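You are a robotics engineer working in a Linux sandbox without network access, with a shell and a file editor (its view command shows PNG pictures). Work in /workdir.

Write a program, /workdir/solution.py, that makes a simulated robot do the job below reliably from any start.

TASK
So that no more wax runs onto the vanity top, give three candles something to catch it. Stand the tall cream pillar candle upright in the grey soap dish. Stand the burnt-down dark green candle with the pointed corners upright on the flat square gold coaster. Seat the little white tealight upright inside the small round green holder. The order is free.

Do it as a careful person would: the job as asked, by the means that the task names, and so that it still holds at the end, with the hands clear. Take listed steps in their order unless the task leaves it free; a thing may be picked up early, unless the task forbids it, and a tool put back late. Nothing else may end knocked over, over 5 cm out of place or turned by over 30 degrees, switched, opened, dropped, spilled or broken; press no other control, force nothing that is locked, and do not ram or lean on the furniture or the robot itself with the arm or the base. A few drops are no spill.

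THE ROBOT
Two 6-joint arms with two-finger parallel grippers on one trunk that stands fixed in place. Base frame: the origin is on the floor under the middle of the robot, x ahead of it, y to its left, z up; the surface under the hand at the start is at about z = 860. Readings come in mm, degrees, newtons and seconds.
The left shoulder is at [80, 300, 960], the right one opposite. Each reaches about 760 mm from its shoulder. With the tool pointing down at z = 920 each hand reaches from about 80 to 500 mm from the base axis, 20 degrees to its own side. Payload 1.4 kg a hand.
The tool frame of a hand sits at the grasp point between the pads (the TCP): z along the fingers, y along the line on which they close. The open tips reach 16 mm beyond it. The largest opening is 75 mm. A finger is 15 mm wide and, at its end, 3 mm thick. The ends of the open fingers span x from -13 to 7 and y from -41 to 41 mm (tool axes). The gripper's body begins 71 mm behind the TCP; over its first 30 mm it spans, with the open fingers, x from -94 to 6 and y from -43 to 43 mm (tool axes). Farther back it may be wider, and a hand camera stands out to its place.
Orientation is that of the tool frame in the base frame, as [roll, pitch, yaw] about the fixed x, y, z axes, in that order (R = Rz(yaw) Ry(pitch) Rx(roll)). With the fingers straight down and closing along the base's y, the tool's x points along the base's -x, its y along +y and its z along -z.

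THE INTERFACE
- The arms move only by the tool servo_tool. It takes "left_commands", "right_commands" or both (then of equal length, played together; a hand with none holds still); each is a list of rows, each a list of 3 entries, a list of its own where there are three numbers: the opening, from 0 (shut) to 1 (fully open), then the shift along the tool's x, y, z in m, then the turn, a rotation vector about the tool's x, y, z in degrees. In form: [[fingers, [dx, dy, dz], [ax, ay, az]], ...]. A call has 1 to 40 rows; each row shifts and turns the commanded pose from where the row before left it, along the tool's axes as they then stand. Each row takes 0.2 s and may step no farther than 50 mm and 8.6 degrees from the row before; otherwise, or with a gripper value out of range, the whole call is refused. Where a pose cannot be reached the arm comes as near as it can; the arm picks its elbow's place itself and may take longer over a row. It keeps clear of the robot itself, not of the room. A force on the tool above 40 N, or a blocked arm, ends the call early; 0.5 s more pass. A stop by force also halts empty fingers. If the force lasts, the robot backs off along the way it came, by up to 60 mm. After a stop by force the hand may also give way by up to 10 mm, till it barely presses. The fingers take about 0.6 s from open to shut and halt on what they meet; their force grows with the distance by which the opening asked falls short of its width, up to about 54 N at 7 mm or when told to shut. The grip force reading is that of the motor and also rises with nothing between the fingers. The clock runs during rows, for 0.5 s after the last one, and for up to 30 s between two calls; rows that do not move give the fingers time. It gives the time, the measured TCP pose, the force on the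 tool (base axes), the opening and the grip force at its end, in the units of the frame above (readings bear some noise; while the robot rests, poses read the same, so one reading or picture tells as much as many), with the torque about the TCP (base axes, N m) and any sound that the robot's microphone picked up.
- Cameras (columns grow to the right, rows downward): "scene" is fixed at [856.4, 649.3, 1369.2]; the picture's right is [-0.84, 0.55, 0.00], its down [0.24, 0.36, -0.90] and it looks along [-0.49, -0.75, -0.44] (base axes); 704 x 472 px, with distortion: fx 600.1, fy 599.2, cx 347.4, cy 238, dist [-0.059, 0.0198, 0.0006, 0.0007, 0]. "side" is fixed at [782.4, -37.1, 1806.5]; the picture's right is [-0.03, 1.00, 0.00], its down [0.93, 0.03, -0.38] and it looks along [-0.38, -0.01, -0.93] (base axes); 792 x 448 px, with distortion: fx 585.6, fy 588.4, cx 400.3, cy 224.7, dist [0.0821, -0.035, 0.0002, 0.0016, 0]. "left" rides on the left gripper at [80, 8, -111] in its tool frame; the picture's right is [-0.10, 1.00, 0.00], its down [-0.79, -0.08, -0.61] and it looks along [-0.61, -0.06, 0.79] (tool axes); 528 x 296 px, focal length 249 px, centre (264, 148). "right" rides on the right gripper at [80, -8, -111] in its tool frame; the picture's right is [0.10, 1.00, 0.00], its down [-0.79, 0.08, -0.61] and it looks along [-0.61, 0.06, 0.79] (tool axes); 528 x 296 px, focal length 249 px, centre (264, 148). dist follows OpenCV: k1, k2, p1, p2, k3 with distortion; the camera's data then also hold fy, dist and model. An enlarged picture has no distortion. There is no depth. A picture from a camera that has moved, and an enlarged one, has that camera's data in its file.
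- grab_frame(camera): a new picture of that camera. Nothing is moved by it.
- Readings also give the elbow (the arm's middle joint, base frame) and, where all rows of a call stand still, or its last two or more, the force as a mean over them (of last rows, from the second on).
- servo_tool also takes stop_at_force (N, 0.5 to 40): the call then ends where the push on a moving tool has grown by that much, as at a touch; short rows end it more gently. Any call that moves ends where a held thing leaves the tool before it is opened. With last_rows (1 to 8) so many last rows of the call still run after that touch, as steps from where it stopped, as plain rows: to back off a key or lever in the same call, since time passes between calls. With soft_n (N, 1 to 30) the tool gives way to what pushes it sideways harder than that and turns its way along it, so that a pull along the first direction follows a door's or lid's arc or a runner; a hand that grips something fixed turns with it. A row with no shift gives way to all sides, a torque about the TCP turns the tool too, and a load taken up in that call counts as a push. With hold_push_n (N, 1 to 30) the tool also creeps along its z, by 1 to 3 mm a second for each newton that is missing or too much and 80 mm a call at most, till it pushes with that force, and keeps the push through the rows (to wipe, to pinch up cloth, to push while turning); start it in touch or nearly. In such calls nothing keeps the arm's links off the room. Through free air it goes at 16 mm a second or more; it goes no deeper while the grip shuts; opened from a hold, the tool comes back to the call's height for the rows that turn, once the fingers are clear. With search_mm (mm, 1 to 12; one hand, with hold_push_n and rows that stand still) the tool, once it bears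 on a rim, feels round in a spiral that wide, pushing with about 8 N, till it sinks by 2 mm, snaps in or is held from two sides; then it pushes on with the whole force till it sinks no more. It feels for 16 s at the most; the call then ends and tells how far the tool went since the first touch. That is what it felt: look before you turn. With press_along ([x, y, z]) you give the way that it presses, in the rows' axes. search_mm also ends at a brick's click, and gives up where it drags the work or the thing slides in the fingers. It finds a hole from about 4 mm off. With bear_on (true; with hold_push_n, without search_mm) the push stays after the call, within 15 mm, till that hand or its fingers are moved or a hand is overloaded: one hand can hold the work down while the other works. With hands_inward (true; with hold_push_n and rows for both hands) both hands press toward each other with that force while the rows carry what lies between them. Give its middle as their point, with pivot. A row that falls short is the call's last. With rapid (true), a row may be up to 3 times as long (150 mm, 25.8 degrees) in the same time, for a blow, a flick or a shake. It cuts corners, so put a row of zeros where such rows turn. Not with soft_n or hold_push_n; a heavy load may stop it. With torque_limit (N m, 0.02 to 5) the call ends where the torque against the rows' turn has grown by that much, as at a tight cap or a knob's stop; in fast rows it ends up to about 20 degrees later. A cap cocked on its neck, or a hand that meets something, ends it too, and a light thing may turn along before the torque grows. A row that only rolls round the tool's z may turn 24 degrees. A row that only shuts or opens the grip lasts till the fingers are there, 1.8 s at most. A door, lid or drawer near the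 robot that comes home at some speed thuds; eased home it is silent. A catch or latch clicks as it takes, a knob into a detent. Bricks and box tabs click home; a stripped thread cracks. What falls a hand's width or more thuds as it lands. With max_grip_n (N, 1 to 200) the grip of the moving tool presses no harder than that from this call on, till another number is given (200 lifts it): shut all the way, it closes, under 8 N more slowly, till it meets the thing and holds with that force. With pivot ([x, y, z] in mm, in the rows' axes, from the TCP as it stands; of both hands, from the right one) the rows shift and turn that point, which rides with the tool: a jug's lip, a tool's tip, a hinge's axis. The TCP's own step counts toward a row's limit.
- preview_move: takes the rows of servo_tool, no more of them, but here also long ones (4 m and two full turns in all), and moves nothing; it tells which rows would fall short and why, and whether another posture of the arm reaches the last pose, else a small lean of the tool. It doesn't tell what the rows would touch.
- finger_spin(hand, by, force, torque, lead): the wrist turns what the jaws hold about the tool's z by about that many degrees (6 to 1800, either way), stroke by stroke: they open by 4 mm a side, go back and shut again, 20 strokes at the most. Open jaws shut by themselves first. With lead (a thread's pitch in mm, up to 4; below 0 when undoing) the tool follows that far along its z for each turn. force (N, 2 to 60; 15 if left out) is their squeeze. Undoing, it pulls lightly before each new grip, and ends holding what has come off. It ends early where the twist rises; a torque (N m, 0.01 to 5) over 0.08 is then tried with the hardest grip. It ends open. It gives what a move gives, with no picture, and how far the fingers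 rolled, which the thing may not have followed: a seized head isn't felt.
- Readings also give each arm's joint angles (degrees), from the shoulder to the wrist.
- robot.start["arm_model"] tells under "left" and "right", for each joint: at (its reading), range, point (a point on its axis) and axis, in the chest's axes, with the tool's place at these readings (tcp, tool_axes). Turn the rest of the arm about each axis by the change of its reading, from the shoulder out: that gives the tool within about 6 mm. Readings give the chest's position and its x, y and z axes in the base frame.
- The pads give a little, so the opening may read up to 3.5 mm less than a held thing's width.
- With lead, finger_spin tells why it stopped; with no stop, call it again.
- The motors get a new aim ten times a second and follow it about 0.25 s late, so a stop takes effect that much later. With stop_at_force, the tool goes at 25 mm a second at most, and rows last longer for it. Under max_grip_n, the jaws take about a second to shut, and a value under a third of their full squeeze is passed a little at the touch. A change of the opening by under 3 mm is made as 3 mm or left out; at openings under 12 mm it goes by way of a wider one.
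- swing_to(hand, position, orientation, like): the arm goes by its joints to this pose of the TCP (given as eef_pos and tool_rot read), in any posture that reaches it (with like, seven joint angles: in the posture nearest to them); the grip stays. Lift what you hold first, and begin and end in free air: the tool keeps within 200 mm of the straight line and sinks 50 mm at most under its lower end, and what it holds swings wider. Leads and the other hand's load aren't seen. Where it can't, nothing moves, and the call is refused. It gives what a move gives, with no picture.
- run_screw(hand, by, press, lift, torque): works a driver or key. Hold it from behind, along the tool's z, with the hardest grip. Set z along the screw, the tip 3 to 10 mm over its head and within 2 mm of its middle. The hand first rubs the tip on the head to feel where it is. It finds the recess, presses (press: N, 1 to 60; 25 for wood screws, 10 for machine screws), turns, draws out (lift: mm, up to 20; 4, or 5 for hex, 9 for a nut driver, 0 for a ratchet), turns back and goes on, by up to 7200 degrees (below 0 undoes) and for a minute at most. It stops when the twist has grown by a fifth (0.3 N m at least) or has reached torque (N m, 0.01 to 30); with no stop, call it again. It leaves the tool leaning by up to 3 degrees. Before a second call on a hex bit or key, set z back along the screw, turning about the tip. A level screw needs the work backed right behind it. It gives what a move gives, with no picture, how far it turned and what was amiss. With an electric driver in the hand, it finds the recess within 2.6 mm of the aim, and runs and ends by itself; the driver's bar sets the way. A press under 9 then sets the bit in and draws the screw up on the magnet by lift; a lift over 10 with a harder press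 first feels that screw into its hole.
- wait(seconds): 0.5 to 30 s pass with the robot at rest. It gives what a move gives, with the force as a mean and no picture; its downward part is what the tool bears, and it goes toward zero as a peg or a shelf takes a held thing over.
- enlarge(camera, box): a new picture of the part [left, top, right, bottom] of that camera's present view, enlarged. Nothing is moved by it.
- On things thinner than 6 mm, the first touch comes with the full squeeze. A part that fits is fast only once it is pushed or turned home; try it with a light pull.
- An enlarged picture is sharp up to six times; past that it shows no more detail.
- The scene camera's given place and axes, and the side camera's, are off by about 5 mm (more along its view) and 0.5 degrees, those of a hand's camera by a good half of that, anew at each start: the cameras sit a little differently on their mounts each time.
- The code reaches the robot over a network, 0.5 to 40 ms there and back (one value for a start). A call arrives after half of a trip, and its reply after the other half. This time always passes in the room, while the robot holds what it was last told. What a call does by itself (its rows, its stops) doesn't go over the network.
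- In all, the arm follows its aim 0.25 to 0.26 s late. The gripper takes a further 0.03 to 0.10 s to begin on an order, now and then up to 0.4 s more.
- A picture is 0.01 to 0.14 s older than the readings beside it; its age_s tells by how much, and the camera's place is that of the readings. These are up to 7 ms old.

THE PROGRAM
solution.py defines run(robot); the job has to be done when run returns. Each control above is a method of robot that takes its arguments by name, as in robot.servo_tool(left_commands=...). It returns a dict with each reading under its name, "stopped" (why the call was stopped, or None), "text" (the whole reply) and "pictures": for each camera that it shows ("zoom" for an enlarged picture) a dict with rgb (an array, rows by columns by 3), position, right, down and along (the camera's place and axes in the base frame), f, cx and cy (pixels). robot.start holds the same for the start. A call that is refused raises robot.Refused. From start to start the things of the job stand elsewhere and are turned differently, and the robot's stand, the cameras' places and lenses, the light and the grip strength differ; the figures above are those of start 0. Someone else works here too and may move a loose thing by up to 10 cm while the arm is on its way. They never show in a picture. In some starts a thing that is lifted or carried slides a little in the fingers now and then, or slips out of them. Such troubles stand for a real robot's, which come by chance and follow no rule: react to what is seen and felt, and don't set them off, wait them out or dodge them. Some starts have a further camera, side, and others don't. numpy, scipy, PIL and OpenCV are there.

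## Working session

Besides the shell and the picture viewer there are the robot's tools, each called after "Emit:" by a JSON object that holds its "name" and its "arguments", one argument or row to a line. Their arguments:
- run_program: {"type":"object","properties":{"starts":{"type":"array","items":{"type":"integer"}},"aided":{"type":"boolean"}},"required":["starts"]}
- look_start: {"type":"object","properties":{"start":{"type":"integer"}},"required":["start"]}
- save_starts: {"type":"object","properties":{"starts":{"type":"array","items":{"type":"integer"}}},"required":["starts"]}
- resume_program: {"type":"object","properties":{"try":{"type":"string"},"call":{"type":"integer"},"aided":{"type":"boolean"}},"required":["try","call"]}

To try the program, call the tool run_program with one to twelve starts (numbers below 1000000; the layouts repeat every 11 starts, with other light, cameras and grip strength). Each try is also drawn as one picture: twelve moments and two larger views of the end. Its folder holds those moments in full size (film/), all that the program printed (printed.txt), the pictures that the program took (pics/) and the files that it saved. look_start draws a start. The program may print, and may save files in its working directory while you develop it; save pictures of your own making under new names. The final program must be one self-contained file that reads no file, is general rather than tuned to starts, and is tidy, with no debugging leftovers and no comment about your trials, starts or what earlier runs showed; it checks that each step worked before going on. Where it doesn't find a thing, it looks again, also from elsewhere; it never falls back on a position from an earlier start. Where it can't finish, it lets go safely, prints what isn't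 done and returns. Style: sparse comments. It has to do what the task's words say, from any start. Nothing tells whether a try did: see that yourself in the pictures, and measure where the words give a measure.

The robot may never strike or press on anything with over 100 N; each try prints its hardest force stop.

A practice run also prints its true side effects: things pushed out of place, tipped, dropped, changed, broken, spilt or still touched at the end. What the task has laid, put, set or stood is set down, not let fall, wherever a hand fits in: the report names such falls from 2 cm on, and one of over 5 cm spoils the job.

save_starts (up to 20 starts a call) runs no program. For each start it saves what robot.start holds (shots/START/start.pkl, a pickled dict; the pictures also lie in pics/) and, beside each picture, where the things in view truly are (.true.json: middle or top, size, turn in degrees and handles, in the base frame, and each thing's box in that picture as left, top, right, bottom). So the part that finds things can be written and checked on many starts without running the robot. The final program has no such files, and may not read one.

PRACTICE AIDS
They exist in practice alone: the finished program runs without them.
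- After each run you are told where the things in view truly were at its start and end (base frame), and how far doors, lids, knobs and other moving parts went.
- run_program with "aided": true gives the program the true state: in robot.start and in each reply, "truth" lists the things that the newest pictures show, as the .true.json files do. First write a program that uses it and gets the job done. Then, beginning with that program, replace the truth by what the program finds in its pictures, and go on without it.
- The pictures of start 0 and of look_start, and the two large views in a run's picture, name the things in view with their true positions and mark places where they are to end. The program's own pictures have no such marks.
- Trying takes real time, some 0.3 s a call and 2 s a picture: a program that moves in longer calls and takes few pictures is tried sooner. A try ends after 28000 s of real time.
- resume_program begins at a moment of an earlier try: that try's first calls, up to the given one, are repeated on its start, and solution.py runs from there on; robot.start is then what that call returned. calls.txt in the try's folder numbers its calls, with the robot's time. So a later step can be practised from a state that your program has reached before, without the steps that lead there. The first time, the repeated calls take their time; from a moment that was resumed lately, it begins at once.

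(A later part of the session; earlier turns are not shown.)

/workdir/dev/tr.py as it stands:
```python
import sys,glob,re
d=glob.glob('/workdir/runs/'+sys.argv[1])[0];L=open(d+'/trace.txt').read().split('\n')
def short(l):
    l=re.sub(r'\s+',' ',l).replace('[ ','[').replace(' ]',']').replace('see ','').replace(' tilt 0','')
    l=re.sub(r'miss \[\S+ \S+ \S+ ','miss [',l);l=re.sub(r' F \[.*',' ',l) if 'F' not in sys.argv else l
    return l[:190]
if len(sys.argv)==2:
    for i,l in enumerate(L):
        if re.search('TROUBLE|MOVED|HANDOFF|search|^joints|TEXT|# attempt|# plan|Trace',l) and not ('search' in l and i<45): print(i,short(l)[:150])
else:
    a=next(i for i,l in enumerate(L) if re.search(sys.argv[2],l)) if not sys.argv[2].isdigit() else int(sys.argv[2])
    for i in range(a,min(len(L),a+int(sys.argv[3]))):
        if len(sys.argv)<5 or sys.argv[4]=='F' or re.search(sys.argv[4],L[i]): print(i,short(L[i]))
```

Emit:
{"name": "run_program", "arguments": {
  "starts": [1,4,7,8,10],
  "aided": true
}}

```text
start 1: the program ran to its end; ended at 263 s after 278 calls; force stops 0; side effects: none; picture: runs/011_start1/film.png
truly, at the start (base frame, mm): pillar candle middle [586.0, 113.0, 919.0], turned -100.0 degrees; soap dish middle [543.0, 306.0, 872.0], turned 87.0 degrees; burnt-down candle middle [600.0, -32.0, 892.0], turned -90.0 degrees; candle coaster middle [540.0, -170.0, 861.0], turned -90.0 degrees; tealight middle [500.0, -69.0, 868.0], turned 107.0 degrees; tealight holder top [493.0, 98.0, 868.0], turned -11.0 degrees; lighter safety slide middle [440.0, -434.0, 882.0], slid to 0.0 (shut 0.0, open 10.0); candle lighter middle [440.0, -504.0, 870.0], turned -90.0 degrees; plastic scraper middle [520.0, -435.0, 867.0],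 turned -90.0 degrees; lighter button middle [440.0, -484.0, 884.0], slid to -0.0 (shut 0.0, open 5.0); tealight holder middle [493.0, 98.0, 873.0], turned -11.0 degrees; small dish middle [655.0, -295.0, 875.0], turned -90.0 degrees; corner cabinet drawer middle [650.0, -455.0, 737.0], slid to 0.0 (shut 0.0, open 615.0); candle snuffer middle [713.0, 190.0, 877.0], turned 88.0 degrees; face cloth middle [468.0, 648.0, 863.0], its own corners [[375.0, 745.0, 863.0], [369.0, 561.0, 864.0], [555.0, 554.0, 863.0], [560.0, 738.0, 863.0]], 100% lying open; top vanity drawer middle [651.0, 80.0, 742.0], slid to 0.0 (shut 0.0, open 615.0)
truly, at the end (base frame, mm): pillar candle middle [543.0, 306.0, 929.0], turned -81.0 degrees; soap dish middle [543.0, 306.0, 872.0], turned 87.0 degrees; burnt-down candle middle [546.0, -171.0, 894.0], turned -91.0 degrees; candle coaster middle [540.0, -170.0, 861.0], turned -90.0 degrees; tealight middle [494.0, 97.0, 876.0], turned 121.0 degrees; tealight holder top [493.0, 98.0, 868.0], turned -11.0 degrees; lighter safety slide middle [440.0, -434.0, 882.0], slid to 0.0 (shut 0.0, open 10.0); candle lighter middle [440.0, -504.0, 870.0], turned -90.0 degrees; lighter button middle [440.0, -484.0, 884.0], slid to -0.0 (shut 0.0, open 5.0); plastic scraper middle [520.0, -435.0, 867.0], turned -90.0 degrees; tealight holder middle [493.0, 98.0, 873.0], turned -11.0 degrees; small dish middle [655.0, -295.0, 875.0], turned -90.0 degrees; face cloth middle [468.0, 648.0, 863.0], its own corners [[375.0, 745.0, 863.0], [369.0, 561.0, 864.0], [555.0, 554.0, 863.0], [560.0, 738.0, 863.0]], 100% lying open; vanity light switch middle [150.0, -735.0, 1175.0], turned to 25.0 degrees (shut -25.0, open 25.0)
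truly, parts that move: lighter safety slide slides from 0 (shut) to 10 (open) mm: 0 at the start, 0 to 0 on the way, 0 at the end; lighter button slides from 0 (shut) to 5 (open) mm: -0 at the start, -0 to -0 on the way, -0 at the end; corner cabinet drawer slides from 0 (shut) to 615 (open) mm: 0 at the start, 0 to 0 on the way, 0 at the end; top vanity drawer slides from 0 (shut) to 615 (open) mm: 0 at the start, 0 to 0 on the way, 0 at the end; cool shot button slides from 0 (shut) to 4 (open) mm: -0 at the start, -0 to -0 on the way, -0 at the end; vanity light switch turns from -25 (shut) to 25 (open) degrees: 25 at the start, 25 to 25 on the way, 25 at the end; spray bottle trigger turns from 0 (shut) to 20 (open) degrees: -0 at the start, -0 to -0 on the way, -0 at the end; toothbrush button slides from 0 (shut) to 2 (open) mm: -0 at the start, -0 to -0 on the way, -0 at the end
side camera dropped
Hitch: the right arm stopped: stopped in row 4 (right hand): the held thing left the tool; the commanded pose is now the measured one
Hitch: the green candle is no longer where it was
Done: the pillar candle onto the soap dish
Done: the green candle onto the coaster
Done: the tealight onto the holder
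calls 278 pics 138 clock 260.6 cpu 82

start 4: the program ran to its end; ended at 236 s after 263 calls; force stops 0; side effects: none; picture: runs/011_start4/film.png
truly, at the start (base frame, mm): pillar candle middle [683.0, 252.0, 919.0], turned 4.0 degrees; soap dish middle [555.0, 312.0, 872.0], turned -101.0 degrees; burnt-down candle middle [650.0, -32.0, 892.0], turned -90.0 degrees; candle coaster middle [590.0, -170.0, 861.0], turned -90.0 degrees; tealight middle [498.0, -106.0, 868.0], turned -24.0 degrees; tealight holder top [512.0, 16.0, 868.0], turned 90.0 degrees; lighter safety slide middle [490.0, -434.0, 882.0], slid to 0.0 (shut 0.0, open 10.0); candle lighter middle [490.0, -504.0, 870.0], turned -90.0 degrees; lighter button middle [490.0, -484.0, 884.0], slid to -0.0 (shut 0.0, open 5.0); plastic scraper middle [570.0, -435.0, 867.0], turned -90.0 degrees; tealight holder middle [512.0, 16.0, 873.0], turned 90.0 degrees; small dish middle [705.0, -295.0, 875.0], turned -90.0 degrees; face cloth middle [518.0, 648.0, 863.0], its own corners [[425.0, 745.0, 863.0], [419.0, 561.0, 864.0], [605.0, 554.0, 863.0], [610.0, 738.0, 863.0]], 100% lying open; corner cabinet drawer middle [700.0, -455.0, 737.0], slid to 0.0 (shut 0.0, open 615.0); candle snuffer middle [763.0, 190.0, 877.0], turned 88.0 degrees; top vanity drawer middle [701.0, 80.0, 742.0], slid to 0.0 (shut 0.0, open 615.0)
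truly, at the end (base frame, mm): pillar candle middle [556.0, 312.0, 929.0], turned 10.0 degrees; soap dish middle [555.0, 312.0, 872.0], turned -101.0 degrees; burnt-down candle middle [592.0, -171.0, 894.0], turned -89.0 degrees; candle coaster middle [590.0, -170.0, 861.0], turned -90.0 degrees; tealight middle [513.0, 15.0, 876.0], turned -12.0 degrees; tealight holder top [512.0, 16.0, 868.0], turned 90.0 degrees; candle lighter middle [490.0, -504.0, 870.0], turned -90.0 degrees; lighter button middle [490.0, -484.0, 884.0], slid to -0.0 (shut 0.0, open 5.0); plastic scraper middle [570.0, -435.0, 867.0], turned -90.0 degrees; face cloth middle [518.0, 648.0, 863.0], its own corners [[425.0, 745.0, 863.0], [419.0, 561.0, 864.0], [605.0, 554.0, 863.0], [610.0, 738.0, 863.0]], 100% lying open; tealight holder middle [512.0, 16.0, 873.0], turned 90.0 degrees; vanity light switch middle [200.0, -735.0, 1175.0], turned to 25.0 degrees (shut -25.0, open 25.0)
truly, parts that move: lighter safety slide slides from 0 (shut) to 10 (open) mm: 0 at the start, 0 to 0 on the way, 0 at the end; lighter button slides from 0 (shut) to 5 (open) mm: -0 at the start, -0 to -0 on the way, -0 at the end; corner cabinet drawer slides from 0 (shut) to 615 (open) mm: 0 at the start, 0 to 0 on the way, 0 at the end; top vanity drawer slides from 0 (shut) to 615 (open) mm: 0 at the start, 0 to 0 on the way, 0 at the end; cool shot button slides from 0 (shut) to 4 (open) mm: -0 at the start, -0 to -0 on the way, -0 at the end; vanity light switch turns from -25 (shut) to 25 (open) degrees: 25 at the start, 25 to 25 on the way, 25 at the end; spray bottle trigger turns from 0 (shut) to 20 (open) degrees: -0 at the start, -0 to -0 on the way, -0 at the end; toothbrush button slides from 0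 (shut) to 2 (open) mm: -0 at the start, -0 to -0 on the way, -0 at the end
Done: the pillar candle onto the soap dish
Done: the green candle onto the coaster
Done: the tealight onto the holder
calls 263 pics 133 clock 234.4 cpu 83

start 7: the program ran to its end; ended at 214 s after 241 calls; force stops 0; side effects: none; picture: runs/011_start7/film.png
truly, at the start (base frame, mm): pillar candle middle [652.0, 143.0, 919.0], turned 12.0 degrees; soap dish middle [457.0, 234.0, 872.0], turned 97.0 degrees; burnt-down candle middle [650.0, -82.0, 892.0], turned -90.0 degrees; candle coaster middle [590.0, -220.0, 861.0], turned -90.0 degrees; tealight middle [500.0, -175.0, 868.0], turned 36.0 degrees; tealight holder top [481.0, 77.0, 868.0], turned 166.0 degrees; lighter safety slide middle [490.0, -484.0, 882.0], slid to 0.0 (shut 0.0, open 10.0); candle lighter middle [490.0, -554.0, 870.0], turned -90.0 degrees; plastic scraper middle [570.0, -485.0, 867.0], turned -90.0 degrees; lighter button middle [490.0, -534.0, 884.0], slid to -0.0 (shut 0.0, open 5.0); tealight holder middle [481.0, 77.0, 873.0], turned 166.0 degrees; small dish middle [705.0, -345.0, 875.0], turned -90.0 degrees; face cloth middle [518.0, 598.0, 863.0], its own corners [[425.0, 695.0, 863.0], [419.0, 511.0, 864.0], [605.0, 504.0, 863.0], [610.0, 688.0, 863.0]], 100% lying open; corner cabinet drawer middle [700.0, -505.0, 737.0], slid to 0.0 (shut 0.0, open 615.0); hair dryer middle [766.0, -589.0, 883.0], turned -90.0 degrees; bath oil bottle middle [839.0, -341.0, 919.0], turned -125.0 degrees
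truly, at the end (base frame, mm): pillar candle middle [458.0, 233.0, 929.0], turned 19.0 degrees; soap dish middle [457.0, 234.0, 872.0], turned 97.0 degrees; burnt-down candle middle [592.0, -220.0, 894.0], turned -90.0 degrees; candle coaster middle [590.0, -220.0, 861.0], turned -90.0 degrees; tealight middle [481.0, 76.0, 876.0], turned 64.0 degrees; tealight holder top [481.0, 77.0, 868.0], turned 167.0 degrees; lighter safety slide middle [490.0, -484.0, 882.0], slid to 0.0 (shut 0.0, open 10.0); candle lighter middle [490.0, -554.0, 870.0], turned -90.0 degrees; lighter button middle [490.0, -534.0, 884.0], slid to -0.0 (shut 0.0, open 5.0); tealight holder middle [481.0, 77.0, 873.0], turned 167.0 degrees; plastic scraper middle [570.0, -485.0, 867.0], turned -90.0 degrees; face cloth middle [518.0, 598.0, 863.0], its own corners [[425.0, 695.0, 863.0], [419.0, 511.0, 864.0], [605.0, 504.0, 863.0], [610.0, 688.0, 863.0]], 100% lying open
truly, parts that move: lighter safety slide slides from 0 (shut) to 10 (open) mm: 0 at the start, 0 to 0 on the way, 0 at the end; lighter button slides from 0 (shut) to 5 (open) mm: -0 at the start, -0 to -0 on the way, -0 at the end; corner cabinet drawer slides from 0 (shut) to 615 (open) mm: 0 at the start, 0 to 0 on the way, 0 at the end; top vanity drawer slides from 0 (shut) to 615 (open) mm: 0 at the start, 0 to 0 on the way, 0 at the end; spray bottle trigger turns from 0 (shut) to 20 (open) degrees: -0 at the start, -0 to -0 on the way, -0 at the end; soap pump slides from 0 (shut) to 9 (open) mm: -0 at the start, -0 to -0 on the way, -0 at the end; second vanity drawer slides from 0 (shut) to 615 (open) mm: 0 at the start, 0 to 0 on the way, 0 at the end
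side camera dropped
Done: the pillar candle onto the soap dish
Done: the green candle onto the coaster
Done: the tealight onto the holder
calls 241 pics 111 clock 212.2 cpu 54

start 8: the program ran to its end; ended at 219 s after 233 calls; force stops 0; side effects: none; picture: runs/011_start8/film.png
truly, at the start (base frame, mm): pillar candle middle [552.0, 197.0, 919.0], turned -169.0 degrees; soap dish middle [473.0, 333.0, 872.0], turned -21.0 degrees; burnt-down candle middle [550.0, 18.0, 892.0], turned -90.0 degrees; candle coaster middle [490.0, -120.0, 861.0], turned -90.0 degrees; tealight middle [326.0, 106.0, 868.0], turned -107.0 degrees; tealight holder top [392.0, -17.0, 868.0], turned -96.0 degrees; candle lighter middle [390.0, -454.0, 870.0], turned -90.0 degrees; lighter button middle [390.0, -434.0, 884.0], slid to -0.0 (shut 0.0, open 5.0); plastic scraper middle [470.0, -385.0, 867.0], turned -90.0 degrees; tealight holder middle [392.0, -17.0, 873.0], turned -96.0 degrees; small dish middle [605.0, -245.0, 875.0], turned -90.0 degrees; corner cabinet drawer middle [600.0, -405.0, 737.0], slid to 0.0 (shut 0.0, open 615.0); candle snuffer middle [663.0, 240.0, 877.0], turned 88.0 degrees; hair dryer middle [666.0, -489.0, 883.0], turned -90.0 degrees; top vanity drawer middle [601.0, 130.0, 742.0], slid to 0.0 (shut 0.0, open 615.0); cool shot button middle [651.0, -508.0, 887.0], slid to -0.0 (shut 0.0, open 4.0)
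truly, at the end (base frame, mm): pillar candle middle [473.0, 332.0, 929.0], turned -152.0 degrees; soap dish middle [473.0, 333.0, 872.0], turned -21.0 degrees; burnt-down candle middle [492.0, -121.0, 894.0], turned -91.0 degrees; candle coaster middle [490.0, -120.0, 861.0], turned -90.0 degrees; tealight middle [390.0, -18.0, 876.0], turned -59.0 degrees; tealight holder top [392.0, -17.0, 868.0], turned -96.0 degrees; lighter button middle [390.0, -434.0, 884.0], slid to -0.0 (shut 0.0, open 5.0); candle lighter middle [390.0, -454.0, 870.0], turned -90.0 degrees; plastic scraper middle [470.0, -385.0, 867.0], turned -90.0 degrees; small dish middle [605.0, -245.0, 875.0], turned -90.0 degrees; tealight holder middle [392.0, -17.0, 873.0], turned -96.0 degrees; hair dryer middle [666.0, -489.0, 883.0], turned -90.0 degrees; candle snuffer middle [663.0, 240.0, 877.0], turned 88.0 degrees; cool shot button middle [651.0, -508.0, 887.0], slid to -0.0 (shut 0.0, open 4.0); face cloth middle [418.0, 698.0, 863.0], its own corners [[325.0, 795.0, 863.0], [319.0, 611.0, 864.0], [505.0, 604.0, 863.0], [510.0, 788.0, 863.0]], 100% lying open
truly, parts that move: lighter button slides from 0 (shut) to 5 (open) mm: -0 at the start, -0 to -0 on the way, -0 at the end; corner cabinet drawer slides from 0 (shut) to 615 (open) mm: 0 at the start, 0 to 0 on the way, 0 at the end; top vanity drawer slides from 0 (shut) to 615 (open) mm: 0 at the start, 0 to 0 on the way, 0 at the end; cool shot button slides from 0 (shut) to 4 (open) mm: -0 at the start, -0 to -0 on the way, -0 at the end; vanity light switch turns from -25 (shut) to 25 (open) degrees: 25 at the start, 25 to 25 on the way, 25 at the end; soap pump slides from 0 (shut) to 9 (open) mm: -0 at the start, -0 to -0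 on the way, -0 at the end; second vanity drawer slides from 0 (shut) to 615 (open) mm: 0 at the start, 0 to 0 on the way, 0 at the end
side camera dropped
Hitch: the tealight is no longer where it was
Done: the pillar candle onto the soap dish
Done: the green candle onto the coaster
Done: the tealight onto the holder
calls 233 pics 110 clock 217.8 cpu 67

start 10: the program ran to its end; ended at 180 s after 200 calls; force stops 0; side effects: none; picture: runs/011_start10/film.png
truly, at the start (base frame, mm): pillar candle middle [575.0, 198.0, 919.0], turned 91.0 degrees; soap dish middle [464.0, 305.0, 872.0], turned 4.0 degrees; burnt-down candle middle [600.0, 18.0, 892.0], turned -90.0 degrees; candle coaster middle [540.0, -120.0, 861.0], turned -90.0 degrees; tealight middle [398.0, 36.0, 868.0], turned -136.0 degrees; tealight holder top [490.0, 107.0, 868.0], turned -165.0 degrees; lighter safety slide middle [440.0, -384.0, 882.0], slid to 0.0 (shut 0.0, open 10.0); candle lighter middle [440.0, -454.0, 870.0], turned -90.0 degrees; lighter button middle [440.0, -434.0, 884.0], slid to -0.0 (shut 0.0, open 5.0); plastic scraper middle [520.0, -385.0, 867.0], turned -90.0 degrees; small dish middle [655.0, -245.0, 875.0], turned -90.0 degrees; tealight holder middle [490.0, 107.0, 873.0], turned -165.0 degrees; corner cabinet drawer middle [650.0, -405.0, 737.0], slid to 0.0 (shut 0.0, open 615.0); hair dryer middle [716.0, -489.0, 883.0], turned -90.0 degrees; cool shot button middle [701.0, -508.0, 887.0], slid to -0.0 (shut 0.0, open 4.0); hair dryer switch middle [712.0, -529.0, 907.0], slid to 0.0 (shut 0.0, open 28.0)
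truly, at the end (base frame, mm): pillar candle middle [464.0, 305.0, 929.0], turned 100.0 degrees; soap dish middle [464.0, 305.0, 872.0], turned 5.0 degrees; burnt-down candle middle [541.0, -121.0, 894.0], turned -90.0 degrees; candle coaster middle [540.0, -120.0, 861.0], turned -90.0 degrees; tealight middle [490.0, 107.0, 876.0], turned -123.0 degrees; tealight holder top [490.0, 107.0, 868.0], turned -164.0 degrees; lighter button middle [440.0, -434.0, 884.0], slid to -0.0 (shut 0.0, open 5.0); candle lighter middle [440.0, -454.0, 870.0], turned -90.0 degrees; plastic scraper middle [520.0, -385.0, 867.0], turned -90.0 degrees; tealight holder middle [490.0, 107.0, 873.0], turned -164.0 degrees; small dish middle [655.0, -245.0, 875.0], turned -90.0 degrees; hair dryer middle [716.0, -489.0, 883.0], turned -90.0 degrees
truly, parts that move: lighter safety slide slides from 0 (shut) to 10 (open) mm: 0 at the start, 0 to 0 on the way, 0 at the end; lighter button slides from 0 (shut) to 5 (open) mm: -0 at the start, -0 to -0 on the way, -0 at the end; corner cabinet drawer slides from 0 (shut) to 615 (open) mm: 0 at the start, 0 to 0 on the way, 0 at the end; cool shot button slides from 0 (shut) to 4 (open) mm: -0 at the start, -0 to -0 on the way, -0 at the end; hair dryer switch slides from 0 (shut) to 28 (open) mm: 0 at the start, 0 to 0 on the way, 0 at the end; vanity light switch turns from -25 (shut) to 25 (open) degrees: 25 at the start, 25 to 25 on the way, 25 at the end; top vanity drawer slides from 0 (shut) to 615 (open) mm: 0 at the start, 0 to 0 on the way, 0 at the end; soap pump slides from 0 (shut) to 9 (open) mm: -0 at the start, -0 to -0 on the way, -0 at the end
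side camera dropped
Done: the pillar candle onto the soap dish
Done: the green candle onto the coaster
Done: the tealight onto the holder
calls 200 pics 102 clock 178.7 cpu 51
```

```bash
cd /workdir/dev; for s in 1 4 7 8 10; do echo == $s; python tr.py 011_start$s | cut -c1-135; done
```

```text
== 1
33 # attempt pillar candle
34 # plan left -18.882730582809312 36
137 # attempt green candle
138 # plan right -0.1458497779146164 38
159  t83 c100 green right q0.91 c1.00 k0.9 ok HANDOFF [602.7 -25.1 860.] yaw-0 lean0.1 d0.1 err [2.7 7. 0.] H [-2.9 1.7 -3.3 4.5 0.8 -1
173  search coaster scene False
175  search coaster left True
180  TEXT ["right joints allow a turn about the tool's z of: [90.0, -140.0]", 'stopped in row 4 (right hand): the held thing left the t
181 # TROUBLE the right arm stopped: stopped in row 4 (right hand): the held thing left the tool; the commanded pose is now the measure
206 # attempt green candle
207 # plan right 2.922078230543743 30
226 # TROUBLE the green candle is no longer where it was
241  t122 c148 green right q0.79 c1.00 k0.9 ok MOVED [651.8 -90.9 860.1] yaw6 lean1.2 d80.3 err [-1.1 2.7 0.1] H [-0.7 -0.8 -2.8 0.6 0.
252 # attempt tealight
253 # plan left -39.66545920889367 30
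345 # attempt green candle
346 # plan right 7.450659929392362 42
365  t187 c219 green right q0.72 c1.00 k0.9 ok HANDOFF [655.5 -89.6 859.7] yaw6 lean1.4 d0.0 err [2.6 4.2 -0.3] H [-2.3 2.3 -3.7 1.8 -0
390  t200 c239 coaste right q0.77 c0.46 k0.4 ok HANDOFF [542.8 -167.7 859.8] yaw90 lean0.2 d0.1 err [2.8 2.3 -0.2] H [-1.5 0.9 -3.3 -8.
396  t204 c244 coaste right q0.71 c0.61 k0.4 ok HANDOFF [542.7 -167.7 859.8] yaw90 lean0.2 d0.0 err [2.7 2.3 -0.2] H [-1. 0.7 -3.3 5.6 
399  t205 c246 green scene q0.81 c0.68 k0.8 ok HANDOFF [546.9 -163.8 882.8] yaw1 lean0.6 d7.2 err [2.6 6.3 2.7] tilt 2 
402  t208 c247 coaste right q0.68 c0.68 k0.3 ok HANDOFF [542.7 -167.6 859.8] yaw90 lean0.2 d0.0 err [2.7 2.4 -0.2] H [-1.2 0.8 -3.2 4.6
411  t215 c253 green right q0.76 c0.96 k0.8 ok MOVED [539.8 -167.6 868.8] yaw-0 lean3.4 d4.0 err [-4. 4.8 1.7] tilt 2 H [-1.1 1.5 -3.3 
417  t220 c256 coaste right q0.92 c0.59 k0.2 ok HANDOFF [542.7 -167.1 859.8] yaw90 lean0.2 d0.0 err [2.7 2.9 -0.2] H [-1.2 2.3 -3.2 4.4
424  t224 c261 coaste right q0.95 c0.54 k0.2 ok HANDOFF [543. -167. 859.8] yaw90 lean0.2 d0.0 err [3. 3. -0.2] H [-1.3 3.2 -3.2 4.6 -0.
429  t225 c265 green scene q0.56 c0.65 k0.8 FAIL HANDOFF [544.7 -167.2 862.7] yaw-0 lean0.6 d0.0 err [-2.5 4.7 -0.3] tilt 3 
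469 joints left [-0.4 0.6 -0.6 0.2 -0.5 -0.5]
470 joints right [-0.1 0.3 0.4 -0.2 -1.5 -2.]
== 4
35 # attempt pillar candle
36 # plan left -4.645853858636927 48
163 # attempt green candle
164 # plan right 6.1539297437975335 46
180  t107 c104 green right q0.86 c1.00 k0.9 ok HANDOFF [654.7 -33.5 859.8] yaw-0 lean0.2 d0.6 err [4.7 -1.4 -0.2] H [-0.4 2.5 0. 7.5 -1
187  t109 c111 green right q0.92 c1.00 k0.9 ok HANDOFF [654.3 -33.4 859.8] yaw-1 lean0.2 d0.1 err [4.3 -1.3 -0.2] H [-1.8 3.2 0.9 3.7 -
198  t114 c121 green right q0.70 c0.87 k0.7 ok MOVED [648.8 -36.2 866.1] yaw1 lean3.7 d8.7 err [2.8 -2.8 6.1] H [-2. 3.2 0.6 3.7 -9.5 4
209  search coaster scene False
210  search coaster side False
212  search coaster left True
240  t138 c150 coaste right q0.90 c0.64 k0.1 ok HANDOFF [596.1 -173.6 859.8] yaw0 lean0.1 d0.0 err [6.1 -3.6 -0.2] H [-0.2 2.5 0.9 6.7 
258  t150 c162 coaste right q0.85 c0.59 k0.1 ok HANDOFF [596.1 -173.8 859.7] yaw0 lean0.1 d0.0 err [6.1 -3.8 -0.3] H [-0.1 3. 0.8 7.7 -
310 # attempt tealight
311 # plan right 23.176083432767896 27
459 joints left [-0.1 0. -0.1 -0.7 -0.4 4.1]
460 joints right [-1. 0.2 -0.2 2.4 -0.3 0.2]
== 7
33 # attempt pillar candle
34 # plan left -15.39532890480789 48
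46  t25 c23 pillar left q0.84 c1.00 k0.8 ok HANDOFF [651.9 137.1 860.1] yaw0 lean0.1 d0.1 err [0.1 -5.9 0.6] H [0.9 -3.2 0.6 3.6 0.4 -4
144 # attempt green candle
145 # plan right -1.1567122809845145 42
166  t81 c111 green right q0.95 c1.00 k0.9 ok HANDOFF [651. -84.8 860.1] yaw-1 lean0.1 d0.1 err [1. -2.8 0.1] H [-1.7 1.9 -2.2 2.6 -8.8
181  search coaster scene False
183  search coaster left True
187  t88 c128 coaste right q1.00 c0.45 k0.8 ok HANDOFF [591.5 -224.4 860.] yaw-0 lean0.1 d2.9 err [1.5 -4.4 -0.] H [0.3 1.1 -2.5 4.1 -7
193  t91 c133 green right q0.68 c1.00 k0.9 FAIL MOVED [601. -187.4 883.2] yaw-0 lean0.2 d0.0 err [-4.9 -2.3 9.2] tilt 5 
196  t93 c135 green right q0.74 c1.00 k0.9 ok MOVED [585.6 -223.9 880.7] yaw-4 lean3.4 d4.8 err [-5.4 -2.5 3.7] tilt 5 H [0.5 1.4 -2.2 
208  t102 c141 coaste right q0.90 c0.60 k0.2 ok HANDOFF [588.3 -225.2 859.9] yaw-0 lean0.1 d0.1 err [-1.7 -5.2 -0.1] H [1.2 1.2 -1.7 5.
233  t114 c159 green right q0.75 c1.00 k0.7 ok MOVED [586.1 -225.2 863.2] yaw-1 lean4.3 d4.1 err [-8.3 -3.6 0.1] tilt 2 H [0. 2.7 -2.2 
259 # attempt tealight
260 # plan right 15.297478400926899 30
393 joints left [-0.4 0. -0.1 -0.6 -1.1 -0.6]
394 joints right [-0.5 0.4 -0.6 0.7 -0.3 -1.6]
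== 8
34 # attempt pillar candle
35 # plan left -11.954532290589496 33
135 # attempt green candle
136 # plan right -0.08593654328135614 36
177  t87 c117 coaste right q1.00 c0.56 k0.7 ok HANDOFF [492.8 -120.1 859.8] yaw0 lean0.1 d0.2 err [2.8 -0.1 -0.2] H [0.2 -0.5 -1. -0.3 
185  t92 c122 green scene q0.87 c0.67 k0.8 ok HANDOFF [498.8 -118.2 884.3] yaw1 lean0.4 d7.3 err [2.7 4. 1.3] tilt 2 
188  t95 c123 coaste right q0.70 c0.62 k0.4 ok HANDOFF [492.9 -119.5 859.8] yaw0 lean0.1 d0.0 err [2.9 0.5 -0.2] H [0.1 -0.6 -1.1 -1.2 
191  t96 c126 green scene q0.85 c0.67 k0.8 ok HANDOFF [499.6 -118.1 868.7] yaw-0 lean0.8 d7.1 err [3.3 4.3 2.7] tilt 2 
246 # attempt tealight
247 # plan left -35.79980106489966 15
266  t136 c169 tealig scene q1.00 c1.00 k1.0 ok MOVED [392.2 44.5 860.1] yaw-39 lean0.2 d88.6 err [2.2 -0.4 0.6] 
268 # TROUBLE the tealight is no longer where it was
292 # attempt tealight
293 # plan left -79.45635109600659 15
398 joints left [-0.5 0.3 -0.3 -0.3 -0.3 -0.4]
399 joints right [0.4 0. -0.2 -0.4 -0. -0.7]
== 10
32 # attempt pillar candle
33 # plan left -10.906456107431675 33
138 # attempt green candle
139 # plan right 0.9079970485460827 46
177  t91 c116 coaste right q1.00 c0.45 k0.7 ok HANDOFF [533.9 -116.8 860.] yaw90 lean0.1 d0.2 err [-6.1 3.2 -0.] H [1. 0.8 -4.9 5.1 0.6
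234 # attempt tealight
235 # plan left -38.06815958399567 15
349 joints left [-0.2 0.1 0.1 1.8 -1.1 -3.8]
350 joints right [0.7 0.2 -0.3 1.2 0.3 -2.1]
```

```bash
cd /workdir/dev; python tr.py 011_start1 160 92 | cut -c1-170;  python tr.py 011_start1 384 62| cut -c1-170
```

```text
160  c101 89s mv r n4 at [581.8 -23.5 899.4] miss [0.5 0.2 -1.3] sag [0.2 -0.3 0.] gap 75.0 0.0 
161  c102 90s mv r n3 at [598.5 -24.3 886.2] miss [0.8 0.8 0.2] sag [0.1 -0.2 0.] gap 75.0 0.1 
162  t84 c103 green right q0.92 c0.97 k0.9 ok [601.8 -25.3 860.] yaw-1 lean0.2 d0.9 err [1.8 6.8 0.] H [-2.7 1.6 -2.9 5. 2.5 -1.2]
163  c104 91s mv r n3 at [596.7 -25.8 883.2] miss [-0.1 -0.5 -2.8] sag [-0.1 -0.1 0.] gap 75.0 0.1 
164  c105 92s mv r n1 at [596.1 -25.4 886.4] miss [-0.7 -0.1 0.4] sag [0.3 -1. 0.6] gap 75.0 0.0 
165 # grip right green candle
166  c106 94s mv r n3 at [595.6 -26.6 886.8] miss [-1.2 -1.3 0.8] sag [0.3 -1. 0.2] gap 59.7 35.4 
167  t85 c107 green right q0.85 c0.96 k0.9 ok [597.8 -27. 862.1] yaw0 lean0.4 d4.0 err [-1.3 7.3 2.1] H [-2.7 1.6 -2.9 5. 2.5 -1.2]
168 # lift right green candle
169  c108 95s mv r n4 at [589. -27.9 897.] miss [-1. -1.6 -1.8] sag [-0.3 -0.8 -0.3] gap 59.7 35.4 
170  c109 97s mv r n4 at [586.2 -25.7 911.1] miss [1.2 0.6 0.4] sag [-0.4 -0.6 -0.3] gap 59.7 35.0 
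171  t86 c110 green scene q0.58 c0.60 k0.8 ok [591.7 -26.5 885.7] yaw-2 lean1.2 d2.7 err [1. 10. 1.7] 
172  t87 c111 green right q0.84 c0.93 k0.9 ok [590.9 -26.3 885.5] yaw-2 lean0.9 d0.4 err [0.4 9.9 1.5] H [-2.3 1.7 -2.6 3.7 3.3 1.4]
173  search coaster scene False
174  t88 c114 coaste left q0.98 c1.00 k0.8 ok [543.6 -162.6 860.] yaw90 lean0.1 d1.8 err [3.6 7.4 -0.] H [-0.3 -0.5 0. -4.5 1.5 -2.8]
175  search coaster left True
176 # carry right green candle [543.6 -162.6 885.]
177  c115 100s mv r n4 at [576. -58. 911.2] miss [-0.5 1.6 1.7] sag [-0.4 -0.5 -0.4] gap 59.3 32.9 
178  t89 c116 green right q0.80 c0.96 k0.9 ok [577. -59.2 886.3] yaw-2 lean0.8 d1.2 err [2.2 6.5 2.3] tilt 2 H [-2.2 1.7 -2.6 3.4 3.2 2.]
179  t90 c116 coaste right q1.00 c0.45 k0.9 ok [547.7 -163.3 859.9] yaw91 lean0.1 d4.1 err [7.7 6.7 -0.1] H [-1. 1.6 -3.3 1.9 4.3 1.1]
180  TEXT ["right joints allow a turn about the tool's z of: [90.0, -140.0]", 'stopped in row 4 (right hand): the held thing left the tool; the commanded pose is now the 
181 # TROUBLE the right arm stopped: stopped in row 4 (right hand): the held thing left the tool; the commanded pose is now the measured one
182 # let_go right green candle
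183 # withdraw right green candle
184  c118 103s mv r n3 at [568.3 -90. 914.8] miss [2.2 3.2 5.] sag [-0. -0. -0.] gap 74.9 0.0 
185  c119 104s mv r n4 at [568.3 -89.8 924.7] miss [0. 0.2 -2.1] sag [-0.2 0.1 -0.1] gap 74.9 0.1 
186  c120 106s mv r n3 at [550.3 -89.8 945.4] miss [1.9 -0.1 1.7] sag [-0.1 -0.1 0.4] gap 74.9 0.1 
187  c121 107s mv r n3 at [528.7 -89.5 962.6] miss [0.4 0.3 -0.2] sag [-0.2 0.1 0.2] gap 74.9 0.0 
188  c122 108s mv r n3 at [508. -90.7 982.9] miss [-0.3 -1. 1.1] sag [-0. 0. 0.2] gap 74.9 0.1 
189  t91 c123 coaste right q1.00 c0.47 k1.0 ok [547.4 -162.9 859.9] yaw90 lean0.1 d0.5 err [7.4 7.1 -0.1] H [-0.5 1.4 -3.2 0.2 3. 0.2]
190  t92 c123 green right q0.78 c1.00 k0.9 ok [577.3 -70.9 858.9] yaw0 lean1.5 d22.2 err [6.6 5.9 -1.1] H [-0.4 1.4 -3.1 1.4 -0. -0.9]
191  c124 110s mv r n3 at [506.5 -94.8 984.5] miss [-1.8 -5.1 2.7] sag [-0. 0. 0.2] gap 74.9 0.1 
192 # park right
193  c125 113s mv r n11 at [302.8 -328.7 1072.6] miss [2.8 1.3 2.6] sag [0.2 -0.4 0.2] gap 74.9 0.1 
194  t93 c126 green scene q0.81 c1.00 k0.8 ok [573.6 -70.9 861.1] yaw1 lean1.1 d4.3 err [2.8 5.7 1.1] 
195  t94 c126 coaste scene q0.98 c0.74 k0.9 ok [543. -166.9 860.] yaw90 lean0.1 d2.4 err [3. 3.1 -0.] 
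196 # survey
197  t95 c127 pillar scene q0.98 c1.00 k0.9 ok [544.5 310.3 870.3] yaw18 lean0.2 d0.1 err [1.3 4.1 0.8] 
198  t96 c127 soap d scene q0.92 c0.76 k0.8 ok [544.2 310.1 860.] yaw87 lean0.1 d0.0 err [1.2 4.1 -0.] 
199  t97 c127 holder scene q0.95 c0.91 k0.9 ok [494.4 100.6 860.] yaw0 lean0.2 d0.0 err [1.4 2.6 -0.] 
200  t98 c127 green scene q0.84 c1.00 k0.9 ok [573.4 -72.1 860.3] yaw1 lean1.2 d0.0 err [2.6 4.5 0.3] 
201  t99 c127 tealig scene q0.99 c1.00 k1.0 ok [502.3 -66.4 860.] yaw-1 lean0.1 d0.0 err [2.3 2.6 0.5] 
202  t100 c127 coaste scene q0.97 c0.74 k0.9 ok [542.9 -167. 860.] yaw90 lean0.1 d0.1 err [2.9 3. -0.] 
203  t101 c128 pillar left q0.90 c0.74 k0.9 ok [544.4 309.9 870.2] yaw18 lean0.2 d0.4 err [1.2 3.8 0.7] H [-0.1 -0.5 0.2 -4.9 0.9 -2.5]
204  t102 c128 soap d left q0.89 c0.79 k0.9 ok [544.1 309.7 860.] yaw87 lean0.1 d0.3 err [1.1 3.8 0.] H [-0.1 -0.5 0.1 -5.2 1. -2.9]
205 # done? green candle False [94.7 -30.8 -1.6] lean 1.2
206 # attempt green candle
207 # plan right 2.922078230543743 30
208 # approach right green candle 2.922078230543743 30
209  c129 120s mv r n12 at [504.7 -77.5 970.4] miss [-3.8 -2. 4.1] sag [0.2 -0.6 0.6] gap 74.9 0.0 
210  c130 120s mv r n1 at [508. -75.7 957.2] miss [-0.5 -0.1 0.9] sag [0.2 -0.4 0.2] gap 74.9 0.1 
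211  t103 c131 pillar scene q0.97 c1.00 k0.9 ok [544.5 310.1 870.3] yaw18 lean0.2 d0.1 err [1.3 4. 0.8] 
212  t104 c131 soap d scene q0.93 c0.76 k0.8 ok [544.1 309.9 860.] yaw87 lean0.1 d0.2 err [1.1 3.9 0.] 
213  t105 c131 holder scene q0.97 c0.91 k0.9 ok [494.3 100.5 860.] yaw1 lean0.2 d0.0 err [1.3 2.5 -0.] 
214  t106 c131 green scene q0.28 c1.00 k0.6 FAIL [573.4 -72.3 860.3] yaw1 lean1.2 d0.0 err [-79.4 21.3 0.3] 
215  t107 c131 tealig scene q1.00 c1.00 k1.0 ok [502.3 -66.5 860.] yaw-1 lean0.1 d0.0 err [2.3 2.5 0.5] 
216  t108 c131 coaste scene q0.99 c0.74 k0.9 ok [542.8 -167.2 860.] yaw90 lean0.1 d0.1 err [2.8 2.8 -0.] 
217  t109 c132 tealig right q1.00 c1.00 k1.0 ok [502.3 -66.5 860.] yaw-1 lean0.1 d0.0 err [2.3 2.5 0.5] H [-0.4 1.8 -3.1 3.5 -1.4 -2.8]
218  t110 c132 coaste right q1.00 c0.89 k1.0 ok [542.9 -167.4 859.9] yaw90 lean0.1 d0.2 err [2.9 2.6 -0.1] H [-0.4 1. -3.2 4.3 -1.2 -3.]
219  t111 c132 green right q0.41 c1.00 k0.8 FAIL [573.5 -72.5 860.2] yaw1 lean1.2 d0.0 err [-79.3 21.1 0.2] 
220  t112 c132 holder right q0.89 c0.54 k1.0 ok [494.4 100.5 860.] yaw1 lean0.2 d0.0 err [1.4 2.4 -0.] H [-0.4 0.9 -3.1 4.4 -1.3 -3.2]
221  c133 124s mv r n3 at [505.8 -76.1 957.] miss [-2.7 -0.5 0.8] sag [0.2 -0.4 0.2] gap 74.9 0.1 
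222  t113 c134 green right q0.42 c0.91 k0.6 FAIL [573.5 -72.6 860.2] yaw1 lean1.2 d0.0 err [-79.3 21. 0.2] 
223  t114 c135 green scene q0.24 c1.00 k0.4 FAIL [573.5 -72.6 860.2] yaw1 lean1.2 d0.0 err [-79.3 21. 0.2] 
224  t115 c136 green left q0.37 c0.51 k0.8 FAIL [573.5 -72.6 860.2] yaw1 lean1.2 d0.0 err [-79.3 21. 0.2] 
225  t116 c137 green right q0.44 c0.91 k0.6 FAIL [573.5 -72.6 860.2] yaw1 lean1.2 d0.0 err [-79.3 21. 0.2] 
226 # TROUBLE the green candle is no longer where it was
227 # withdraw right green candle
228  c138 129s mv r n3 at [505.8 -76.1 956.6] miss [-2.7 -0.5 0.4] sag [0.2 -0.2 0.] gap 74.9 0.0 
229  c139 130s mv r n4 at [506.3 -75.7 968.6] miss [0.5 0.4 -0.1] sag [-0.2 -0.1 0.] gap 74.9 0.0 
230  c140 131s mv r n4 at [487.9 -77.5 989.2] miss [1.8 -0.6 2.2] sag [-0. -0.1 0.2] gap 74.9 0.0 
231  c141 132s mv r n3 at [465.3 -78.1 1003.9] miss [-0.7 -0. -1.4] sag [-0.2 -0. -0.] gap 74.9 0.0 
232  c142 134s mv r n3 at [445.7 -79.1 1025.7] miss [-0.2 0.2 2.1] sag [0.2 -0.3 0.2] gap 74.9 0.1 
233  t117 c143 coaste right q1.00 c1.00 k1.0 ok [543. -167.6 859.9] yaw90 lean0.1 d0.1 err [3. 2.4 -0.1] H [-0.4 0.9 -3.1 4.4 -1.2 -3.6]
234  t118 c143 green right q0.41 c1.00 k0.6 FAIL [573.5 -72.6 860.2] yaw1 lean1.2 d0.0 err [-79.2 21. 0.2] 
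235  c144 136s mv r n3 at [445. -78.9 1025.8] miss [-0.9 0.4 2.1] sag [0.2 -0.3 0.2] gap 74.9 0.1 
236 # park right
237  c145 138s mv r n10 at [301.4 -328.6 1071.] miss [1.4 1.4 1.] sag [0.4 -0.7 0.4] gap 74.9 0.0 
238  t119 c146 green scene q0.24 c1.00 k0.5 FAIL [573.5 -72.6 860.2] yaw1 lean1.2 d0.0 err [-79.2 21. 0.2] 
239  t120 c146 coaste scene q1.00 c0.74 k0.9 ok [543. -167.8 859.9] yaw90 lean0.1 d0.2 err [3. 2.2 -0.1] 
240  t121 c147 green left q0.38 c0.50 k0.7 FAIL [573.5 -72.8 860.1] yaw1 lean1.2 d0.0 err [-79.3 20.9 0.1] 
241  t122 c148 green right q0.79 c1.00 k0.9 ok MOVED [651.8 -90.9 860.1] yaw6 lean1.2 d80.3 err [-1.1 2.7 0.1] H [-0.7 -0.8 -2.8 0.6 0.6 -4.]
242 # survey
243  t123 c149 pillar scene q0.98 c1.00 k0.9 ok [544.4 310.4 870.4] yaw18 lean0.2 d0.0 err [1.3 4.2 0.9] 
244  t124 c149 soap d scene q0.92 c0.76 k0.8 ok [544.1 310.1 860.] yaw87 lean0.1 d0.1 err [1.1 4.2 0.] 
245  t125 c149 holder scene q0.97 c0.91 k0.9 ok [494.4 100.5 860.] yaw1 lean0.2 d0.1 err [1.3 2.5 -0.] 
246  t126 c149 green scene q0.85 c1.00 k0.9 ok [655.3 -89.5 860.1] yaw7 lean1.2 d3.8 err [2.4 4.2 0.1] 
247  t127 c149 tealig scene q0.98 c1.00 k1.0 ok [502.3 -66.7 860.] yaw-2 lean0.1 d0.1 err [2.3 2.3 0.5] 
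248  t128 c149 coaste scene q1.00 c1.00 k1.0 ok [542.7 -167.8 859.9] yaw90 lean0.1 d0.1 err [2.7 2.2 -0.1] 
249  t129 c150 pillar left q0.88 c0.74 k0.9 ok [544.2 310. 870.3] yaw18 lean0.1 d0.3 err [1.1 3.9 0.8] H [-0.1 -0.5 0.2 -4.9 1.4 -2.9]
250  t130 c150 soap d left q0.90 c0.79 k0.9 ok [544. 309.7 860.] yaw87 lean0.1 d0.3 err [1. 3.8 0.] H [-0.1 -0.4 0.2 -5.1 1.5 -3.2]
251 # done? tealight False [4.2 -167.2 -7.5] lean 0.1
384  t195 c234 green right q0.79 c0.95 k0.9 ok [593.4 -129.4 886.9] yaw3 lean0.7 d0.5 err [2.3 4. 1.9] tilt 1 H [-1.9 1.6 -4. 2.5 0.2 1.5]
385  t196 c235 coaste scene q0.94 c0.71 k0.5 ok [542.9 -167.8 859.8] yaw90 lean0.2 d0.2 err [2.9 2.2 -0.2] 
386  c236 226s mv r n3 at [568.7 -148.5 911.4] miss [-0.3 -0.8 1.4] sag [-0.5 -0.1 -0.9] gap 59.5 34.0 
387  t197 c237 coaste right q0.40 c0.56 k0.2 FAIL [542.9 -167.8 859.8] yaw90 lean0.2 d0.0 err [2.9 2.2 -0.2] 
388  t198 c237 green right q0.76 c0.95 k0.9 ok [567.8 -149.4 886.8] yaw2 lean0.4 d0.3 err [2.6 3.8 1.8] tilt 2 H [-1.9 1.6 -4. 2.6 0.2 1.3]
389  t199 c238 coaste scene q0.94 c0.64 k0.3 ok [542.8 -167.8 859.8] yaw90 lean0.2 d0.1 err [2.8 2.2 -0.2] 
390  t200 c239 coaste right q0.77 c0.46 k0.4 ok HANDOFF [542.8 -167.7 859.8] yaw90 lean0.2 d0.1 err [2.8 2.3 -0.2] H [-1.5 0.9 -3.3 -8.1 0. 9.]
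391  c240 229s mv r n4 at [570.3 -149.3 911.1] miss [1. -1.7 1.2] sag [-0.5 -0. -0.9] gap 59.5 34.1 
392  c241 230s mv r n3 at [543.2 -165. 911.7] miss [0.3 1.9 2.5] sag [-0.5 0.2 -1.1] gap 59.5 34.3 
393  t201 c242 green right q0.81 c0.95 k0.9 ok [542.4 -165.6 887.2] yaw0 lean0.0 d0.2 err [15.4 2.5 3.2] tilt 2 H [-1.5 0.9 -3.3 -8.1 0.1 8.9]
394  t202 c242 coaste right q0.47 c0.61 k0.2 FAIL [542.8 -167.7 859.8] yaw90 lean0.2 d0.0 err [2.8 2.3 -0.2] 
395  t203 c243 coaste scene q0.96 c0.69 k0.4 ok [542.7 -167.7 859.8] yaw90 lean0.2 d0.1 err [2.7 2.3 -0.2] 
396  t204 c244 coaste right q0.71 c0.61 k0.4 ok HANDOFF [542.7 -167.7 859.8] yaw90 lean0.2 d0.0 err [2.7 2.3 -0.2] H [-1. 0.7 -3.3 5.6 -0.6 -4.3]
397  c245 233s mv r n6 at [540.9 -166.4 907.6] miss [-2.2 0.5 -1.6] sag [-0.2 -0.6 -0.4] gap 59.5 34.5 
398 # line_up right green candle 0.08046026418525631
399  t205 c246 green scene q0.81 c0.68 k0.8 ok HANDOFF [546.9 -163.8 882.8] yaw1 lean0.6 d7.2 err [2.6 6.3 2.7] tilt 2 
400  t206 c246 coaste scene q1.00 c0.64 k0.2 ok [542.7 -167.6 859.8] yaw90 lean0.2 d0.0 err [2.7 2.4 -0.2] 
401  t207 c247 green right q0.82 c0.95 k0.9 ok [546.5 -163.6 882.7] yaw1 lean0.6 d0.0 err [2.1 6.5 1.7] tilt 2 H [-1.3 0.4 -4. 1.5 2.9 0.4]
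402  t208 c247 coaste right q0.68 c0.68 k0.3 ok HANDOFF [542.7 -167.6 859.8] yaw90 lean0.2 d0.0 err [2.7 2.4 -0.2] H [-1.2 0.8 -3.2 4.6 -0.5 -4.1]
403  c248 235s mv r n5 at [543.5 -166.5 895.8] miss [0.3 0.5 1.6] sag [-0.2 -0.2 -0.8] gap 59.5 34.0 
404  t209 c249 green scene q0.77 c0.67 k0.8 ok [547.4 -166.7 869.3] yaw0 lean0.9 d4.9 err [1.9 3.3 1.3] tilt 2 
405  t210 c249 coaste scene q0.89 c0.61 k0.0 ok [543.1 -167.4 859.8] yaw90 lean0.2 d0.2 err [3.1 2.6 -0.2] 
406  t211 c250 coaste right q0.93 c0.59 k0.2 ok [543.1 -167.4 859.8] yaw90 lean0.2 d0.0 err [3.1 2.6 -0.2] H [-1.2 1.2 -3.3 3.9 -0.3 -2.8]
407  t212 c250 green right q0.79 c0.95 k0.9 ok [546.5 -166.8 869.3] yaw0 lean1.0 d0.3 err [1.1 3.2 1.3] tilt 2 H [-1.2 1.6 -3.3 3.6 -0.2 -2.]
408  c251 238s mv r n4 at [541.4 -166.8 894.7] miss [0.2 0.1 -0.5] sag [-0.3 -0. -1.1] gap 59.5 33.7 
409  t213 c252 green scene q0.84 c0.66 k0.8 ok [544.3 -167.1 869.] yaw0 lean0.3 d1.1 err [2.5 5. 2.] tilt 2 
410  t214 c252 coaste scene q0.97 c0.59 k0.0 ok [542.9 -167.3 859.8] yaw90 lean0.2 d0.2 err [2.9 2.7 -0.2] 
411  t215 c253 green right q0.76 c0.96 k0.8 ok MOVED [539.8 -167.6 868.8] yaw-0 lean3.4 d4.0 err [-4. 4.8 1.7] tilt 2 H [-1.1 1.5 -3.3 3.6 -0.2 -1.9]
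412  t216 c253 coaste right q0.96 c0.53 k0.2 ok [542.9 -167. 859.8] yaw90 lean0.2 d0.3 err [2.9 3. -0.2] H [-1.2 1.6 -3.3 4. -1.1 -2.]
413  c254 240s mv r n3 at [546. -165.8 895.2] miss [0.5 0.4 -0.1] sag [-0.2 -0.4 -0.4] gap 59.5 34.0 
414  t217 c255 green scene q0.78 c0.65 k0.8 ok [546.8 -166.5 869.] yaw1 lean1.5 d3.3 err [1.6 2.6 -0.] tilt 3 
415  t218 c255 coaste scene q0.88 c0.60 k0.0 ok [542.9 -167. 859.8] yaw90 lean0.2 d0.0 err [2.9 3. -0.2] 
416  t219 c256 green right q0.80 c0.96 k0.8 ok [545.7 -167.2 867.9] yaw1 lean0.6 d0.8 err [-0. 1.9 -1.1] tilt 4 H [-1.5 2.3 -3.4 2.5 -1.6 -0.6]
417  t220 c256 coaste right q0.92 c0.59 k0.2 ok HANDOFF [542.7 -167.1 859.8] yaw90 lean0.2 d0.0 err [2.7 2.9 -0.2] H [-1.2 2.3 -3.2 4.4 -0.2 -3.6]
418  c257 243s mv r n3 at [545.3 -166.9 896.6] miss [1.4 -0.4 0.1] sag [-0.5 0.2 -0.9] gap 59.5 33.9 
419  c258 243s mv r n1 at [543.3 -166.9 895.8] miss [-0.7 -0.4 -0.7] sag [-0.5 0. -0.9] gap 59.5 34.8 
420  c259 244s mv r n2 at [543.4 -166.6 895.6] miss [-0.6 -0.2 -0.9] sag [-0.5 -0. -0.9] gap 59.5 34.3 
421  t221 c260 green scene q0.84 c0.67 k0.8 ok [546.3 -167.4 868.8] yaw0 lean1.4 d4.2 err [2. 3.6 0.8] tilt 3 
422  t222 c260 coaste scene q0.88 c0.60 k0.0 ok [542.8 -167.1 859.8] yaw90 lean0.2 d0.1 err [2.8 2.9 -0.2] 
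423  t223 c261 green right q0.82 c0.96 k0.8 ok [546. -167.7 868.3] yaw0 lean0.8 d0.7 err [1.4 3.2 0.3] tilt 3 H [-1.4 3.4 -3.2 2.1 -0.6 -0.7]
424  t224 c261 coaste right q0.95 c0.54 k0.2 ok HANDOFF [543. -167. 859.8] yaw90 lean0.2 d0.0 err [3. 3. -0.2] H [-1.3 3.2 -3.2 4.6 -0.6 -2.7]
425 # lower right [543. -167. 861.8]
426  c262 246s mv r n4 at [543.3 -166.6 890.3] miss [-0.2 -0.3 0.5] sag [-0.5 -0. -0.9] gap 59.5 34.4 
427  c263 248s mv r n2 at [544.8 -166. 889.6] miss [1.4 0.3 2.1] sag [-0.4 -0.2 -0.5] gap 59.5 34.6 
428  c264 248s mv r n1 at [544.9 -166.7 889.4] miss [1.5 -0.4 1.9] sag [-0.2 -0.2 -0.1] gap 59.5 34.3 
429  t225 c265 green scene q0.56 c0.65 k0.8 FAIL HANDOFF [544.7 -167.2 862.7] yaw-0 lean0.6 d0.0 err [-2.5 4.7 -0.3] tilt 3 
430  t226 c265 coaste scene q0.65 c0.59 k0.0 ok [543.1 -166.9 859.8] yaw90 lean0.2 d0.1 err [3.1 3.1 -0.2] 
431  t227 c266 coaste right q0.97 c0.54 k0.4 ok [543.2 -166.7 859.8] yaw90 lean0.2 d0.2 err [3.2 3.3 -0.2] H [-1.2 2.9 -3.3 4.2 -1.1 -3.]
432  t228 c266 green right q0.81 c0.95 k0.9 ok [544.5 -167.8 864.9] yaw-0 lean0.7 d1.7 err [-2.1 4.1 1.9] tilt 3 H [-1.2 2.7 -3.3 4.2 -1.1 -3.1]
433 # let_go right green candle
434 # withdraw right green candle
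435  c267 251s mv r n3 at [545.4 -166.9 890.2] miss [2. -0.6 2.7] sag [-0. -0.1 0.] gap 75.0 0.0 
436  c268 253s mv r n5 at [545.7 -167.5 900.4] miss [0.2 -0.6 -1.7] sag [-0.2 -0. -0.1] gap 75.0 0.0 
437  c269 254s mv r n3 at [526.5 -166.6 921.4] miss [0.9 0.7 2.1] sag [0. -0.2 0.2] gap 75.0 0.2 
438  c270 255s mv r n3 at [507.4 -167.3 939.9] miss [1.9 -0. 1.6] sag [0. -0.2 0.5] gap 75.0 0.0 
439  c271 256s mv r n3 at [486. -166.2 958.6] miss [0.6 0.9 1.4] sag [0.1 -0.2 0.7] gap 75.0 0.0 
440  t229 c272 green right q0.87 c0.80 k0.9 ok [547.1 -166.6 860.3] yaw-1 lean1.0 d3.1 err [1.3 4.9 -1.7] H [-1.2 2.3 -3.3 3.9 -1. -3.5]
441  t230 c272 coaste right q0.93 c0.54 k0.3 ok [542.8 -166.7 859.8] yaw90 lean0.2 d0.2 err [2.8 3.3 -0.2] H [-1.2 1.5 -3.3 3.1 -1.2 -3.8]
442  c273 258s mv r n3 at [485.9 -166.5 959.9] miss [0.4 0.6 2.7] sag [0.1 -0.2 0.7] gap 75.0 0.0 
443 # park right
444  c274 258s mv r n1 at [483.5 -167.4 965.9] miss [-2.3 -0.9 -4.] sag [-0.1 -0.2 0.2] gap 75.0 0.1 
445  c275 261s mv r n9 at [302.9 -328.5 1074.2] miss [2.9 1.5 4.2] sag [0.5 -0.6 0.1] gap 75.0 0.0 
```

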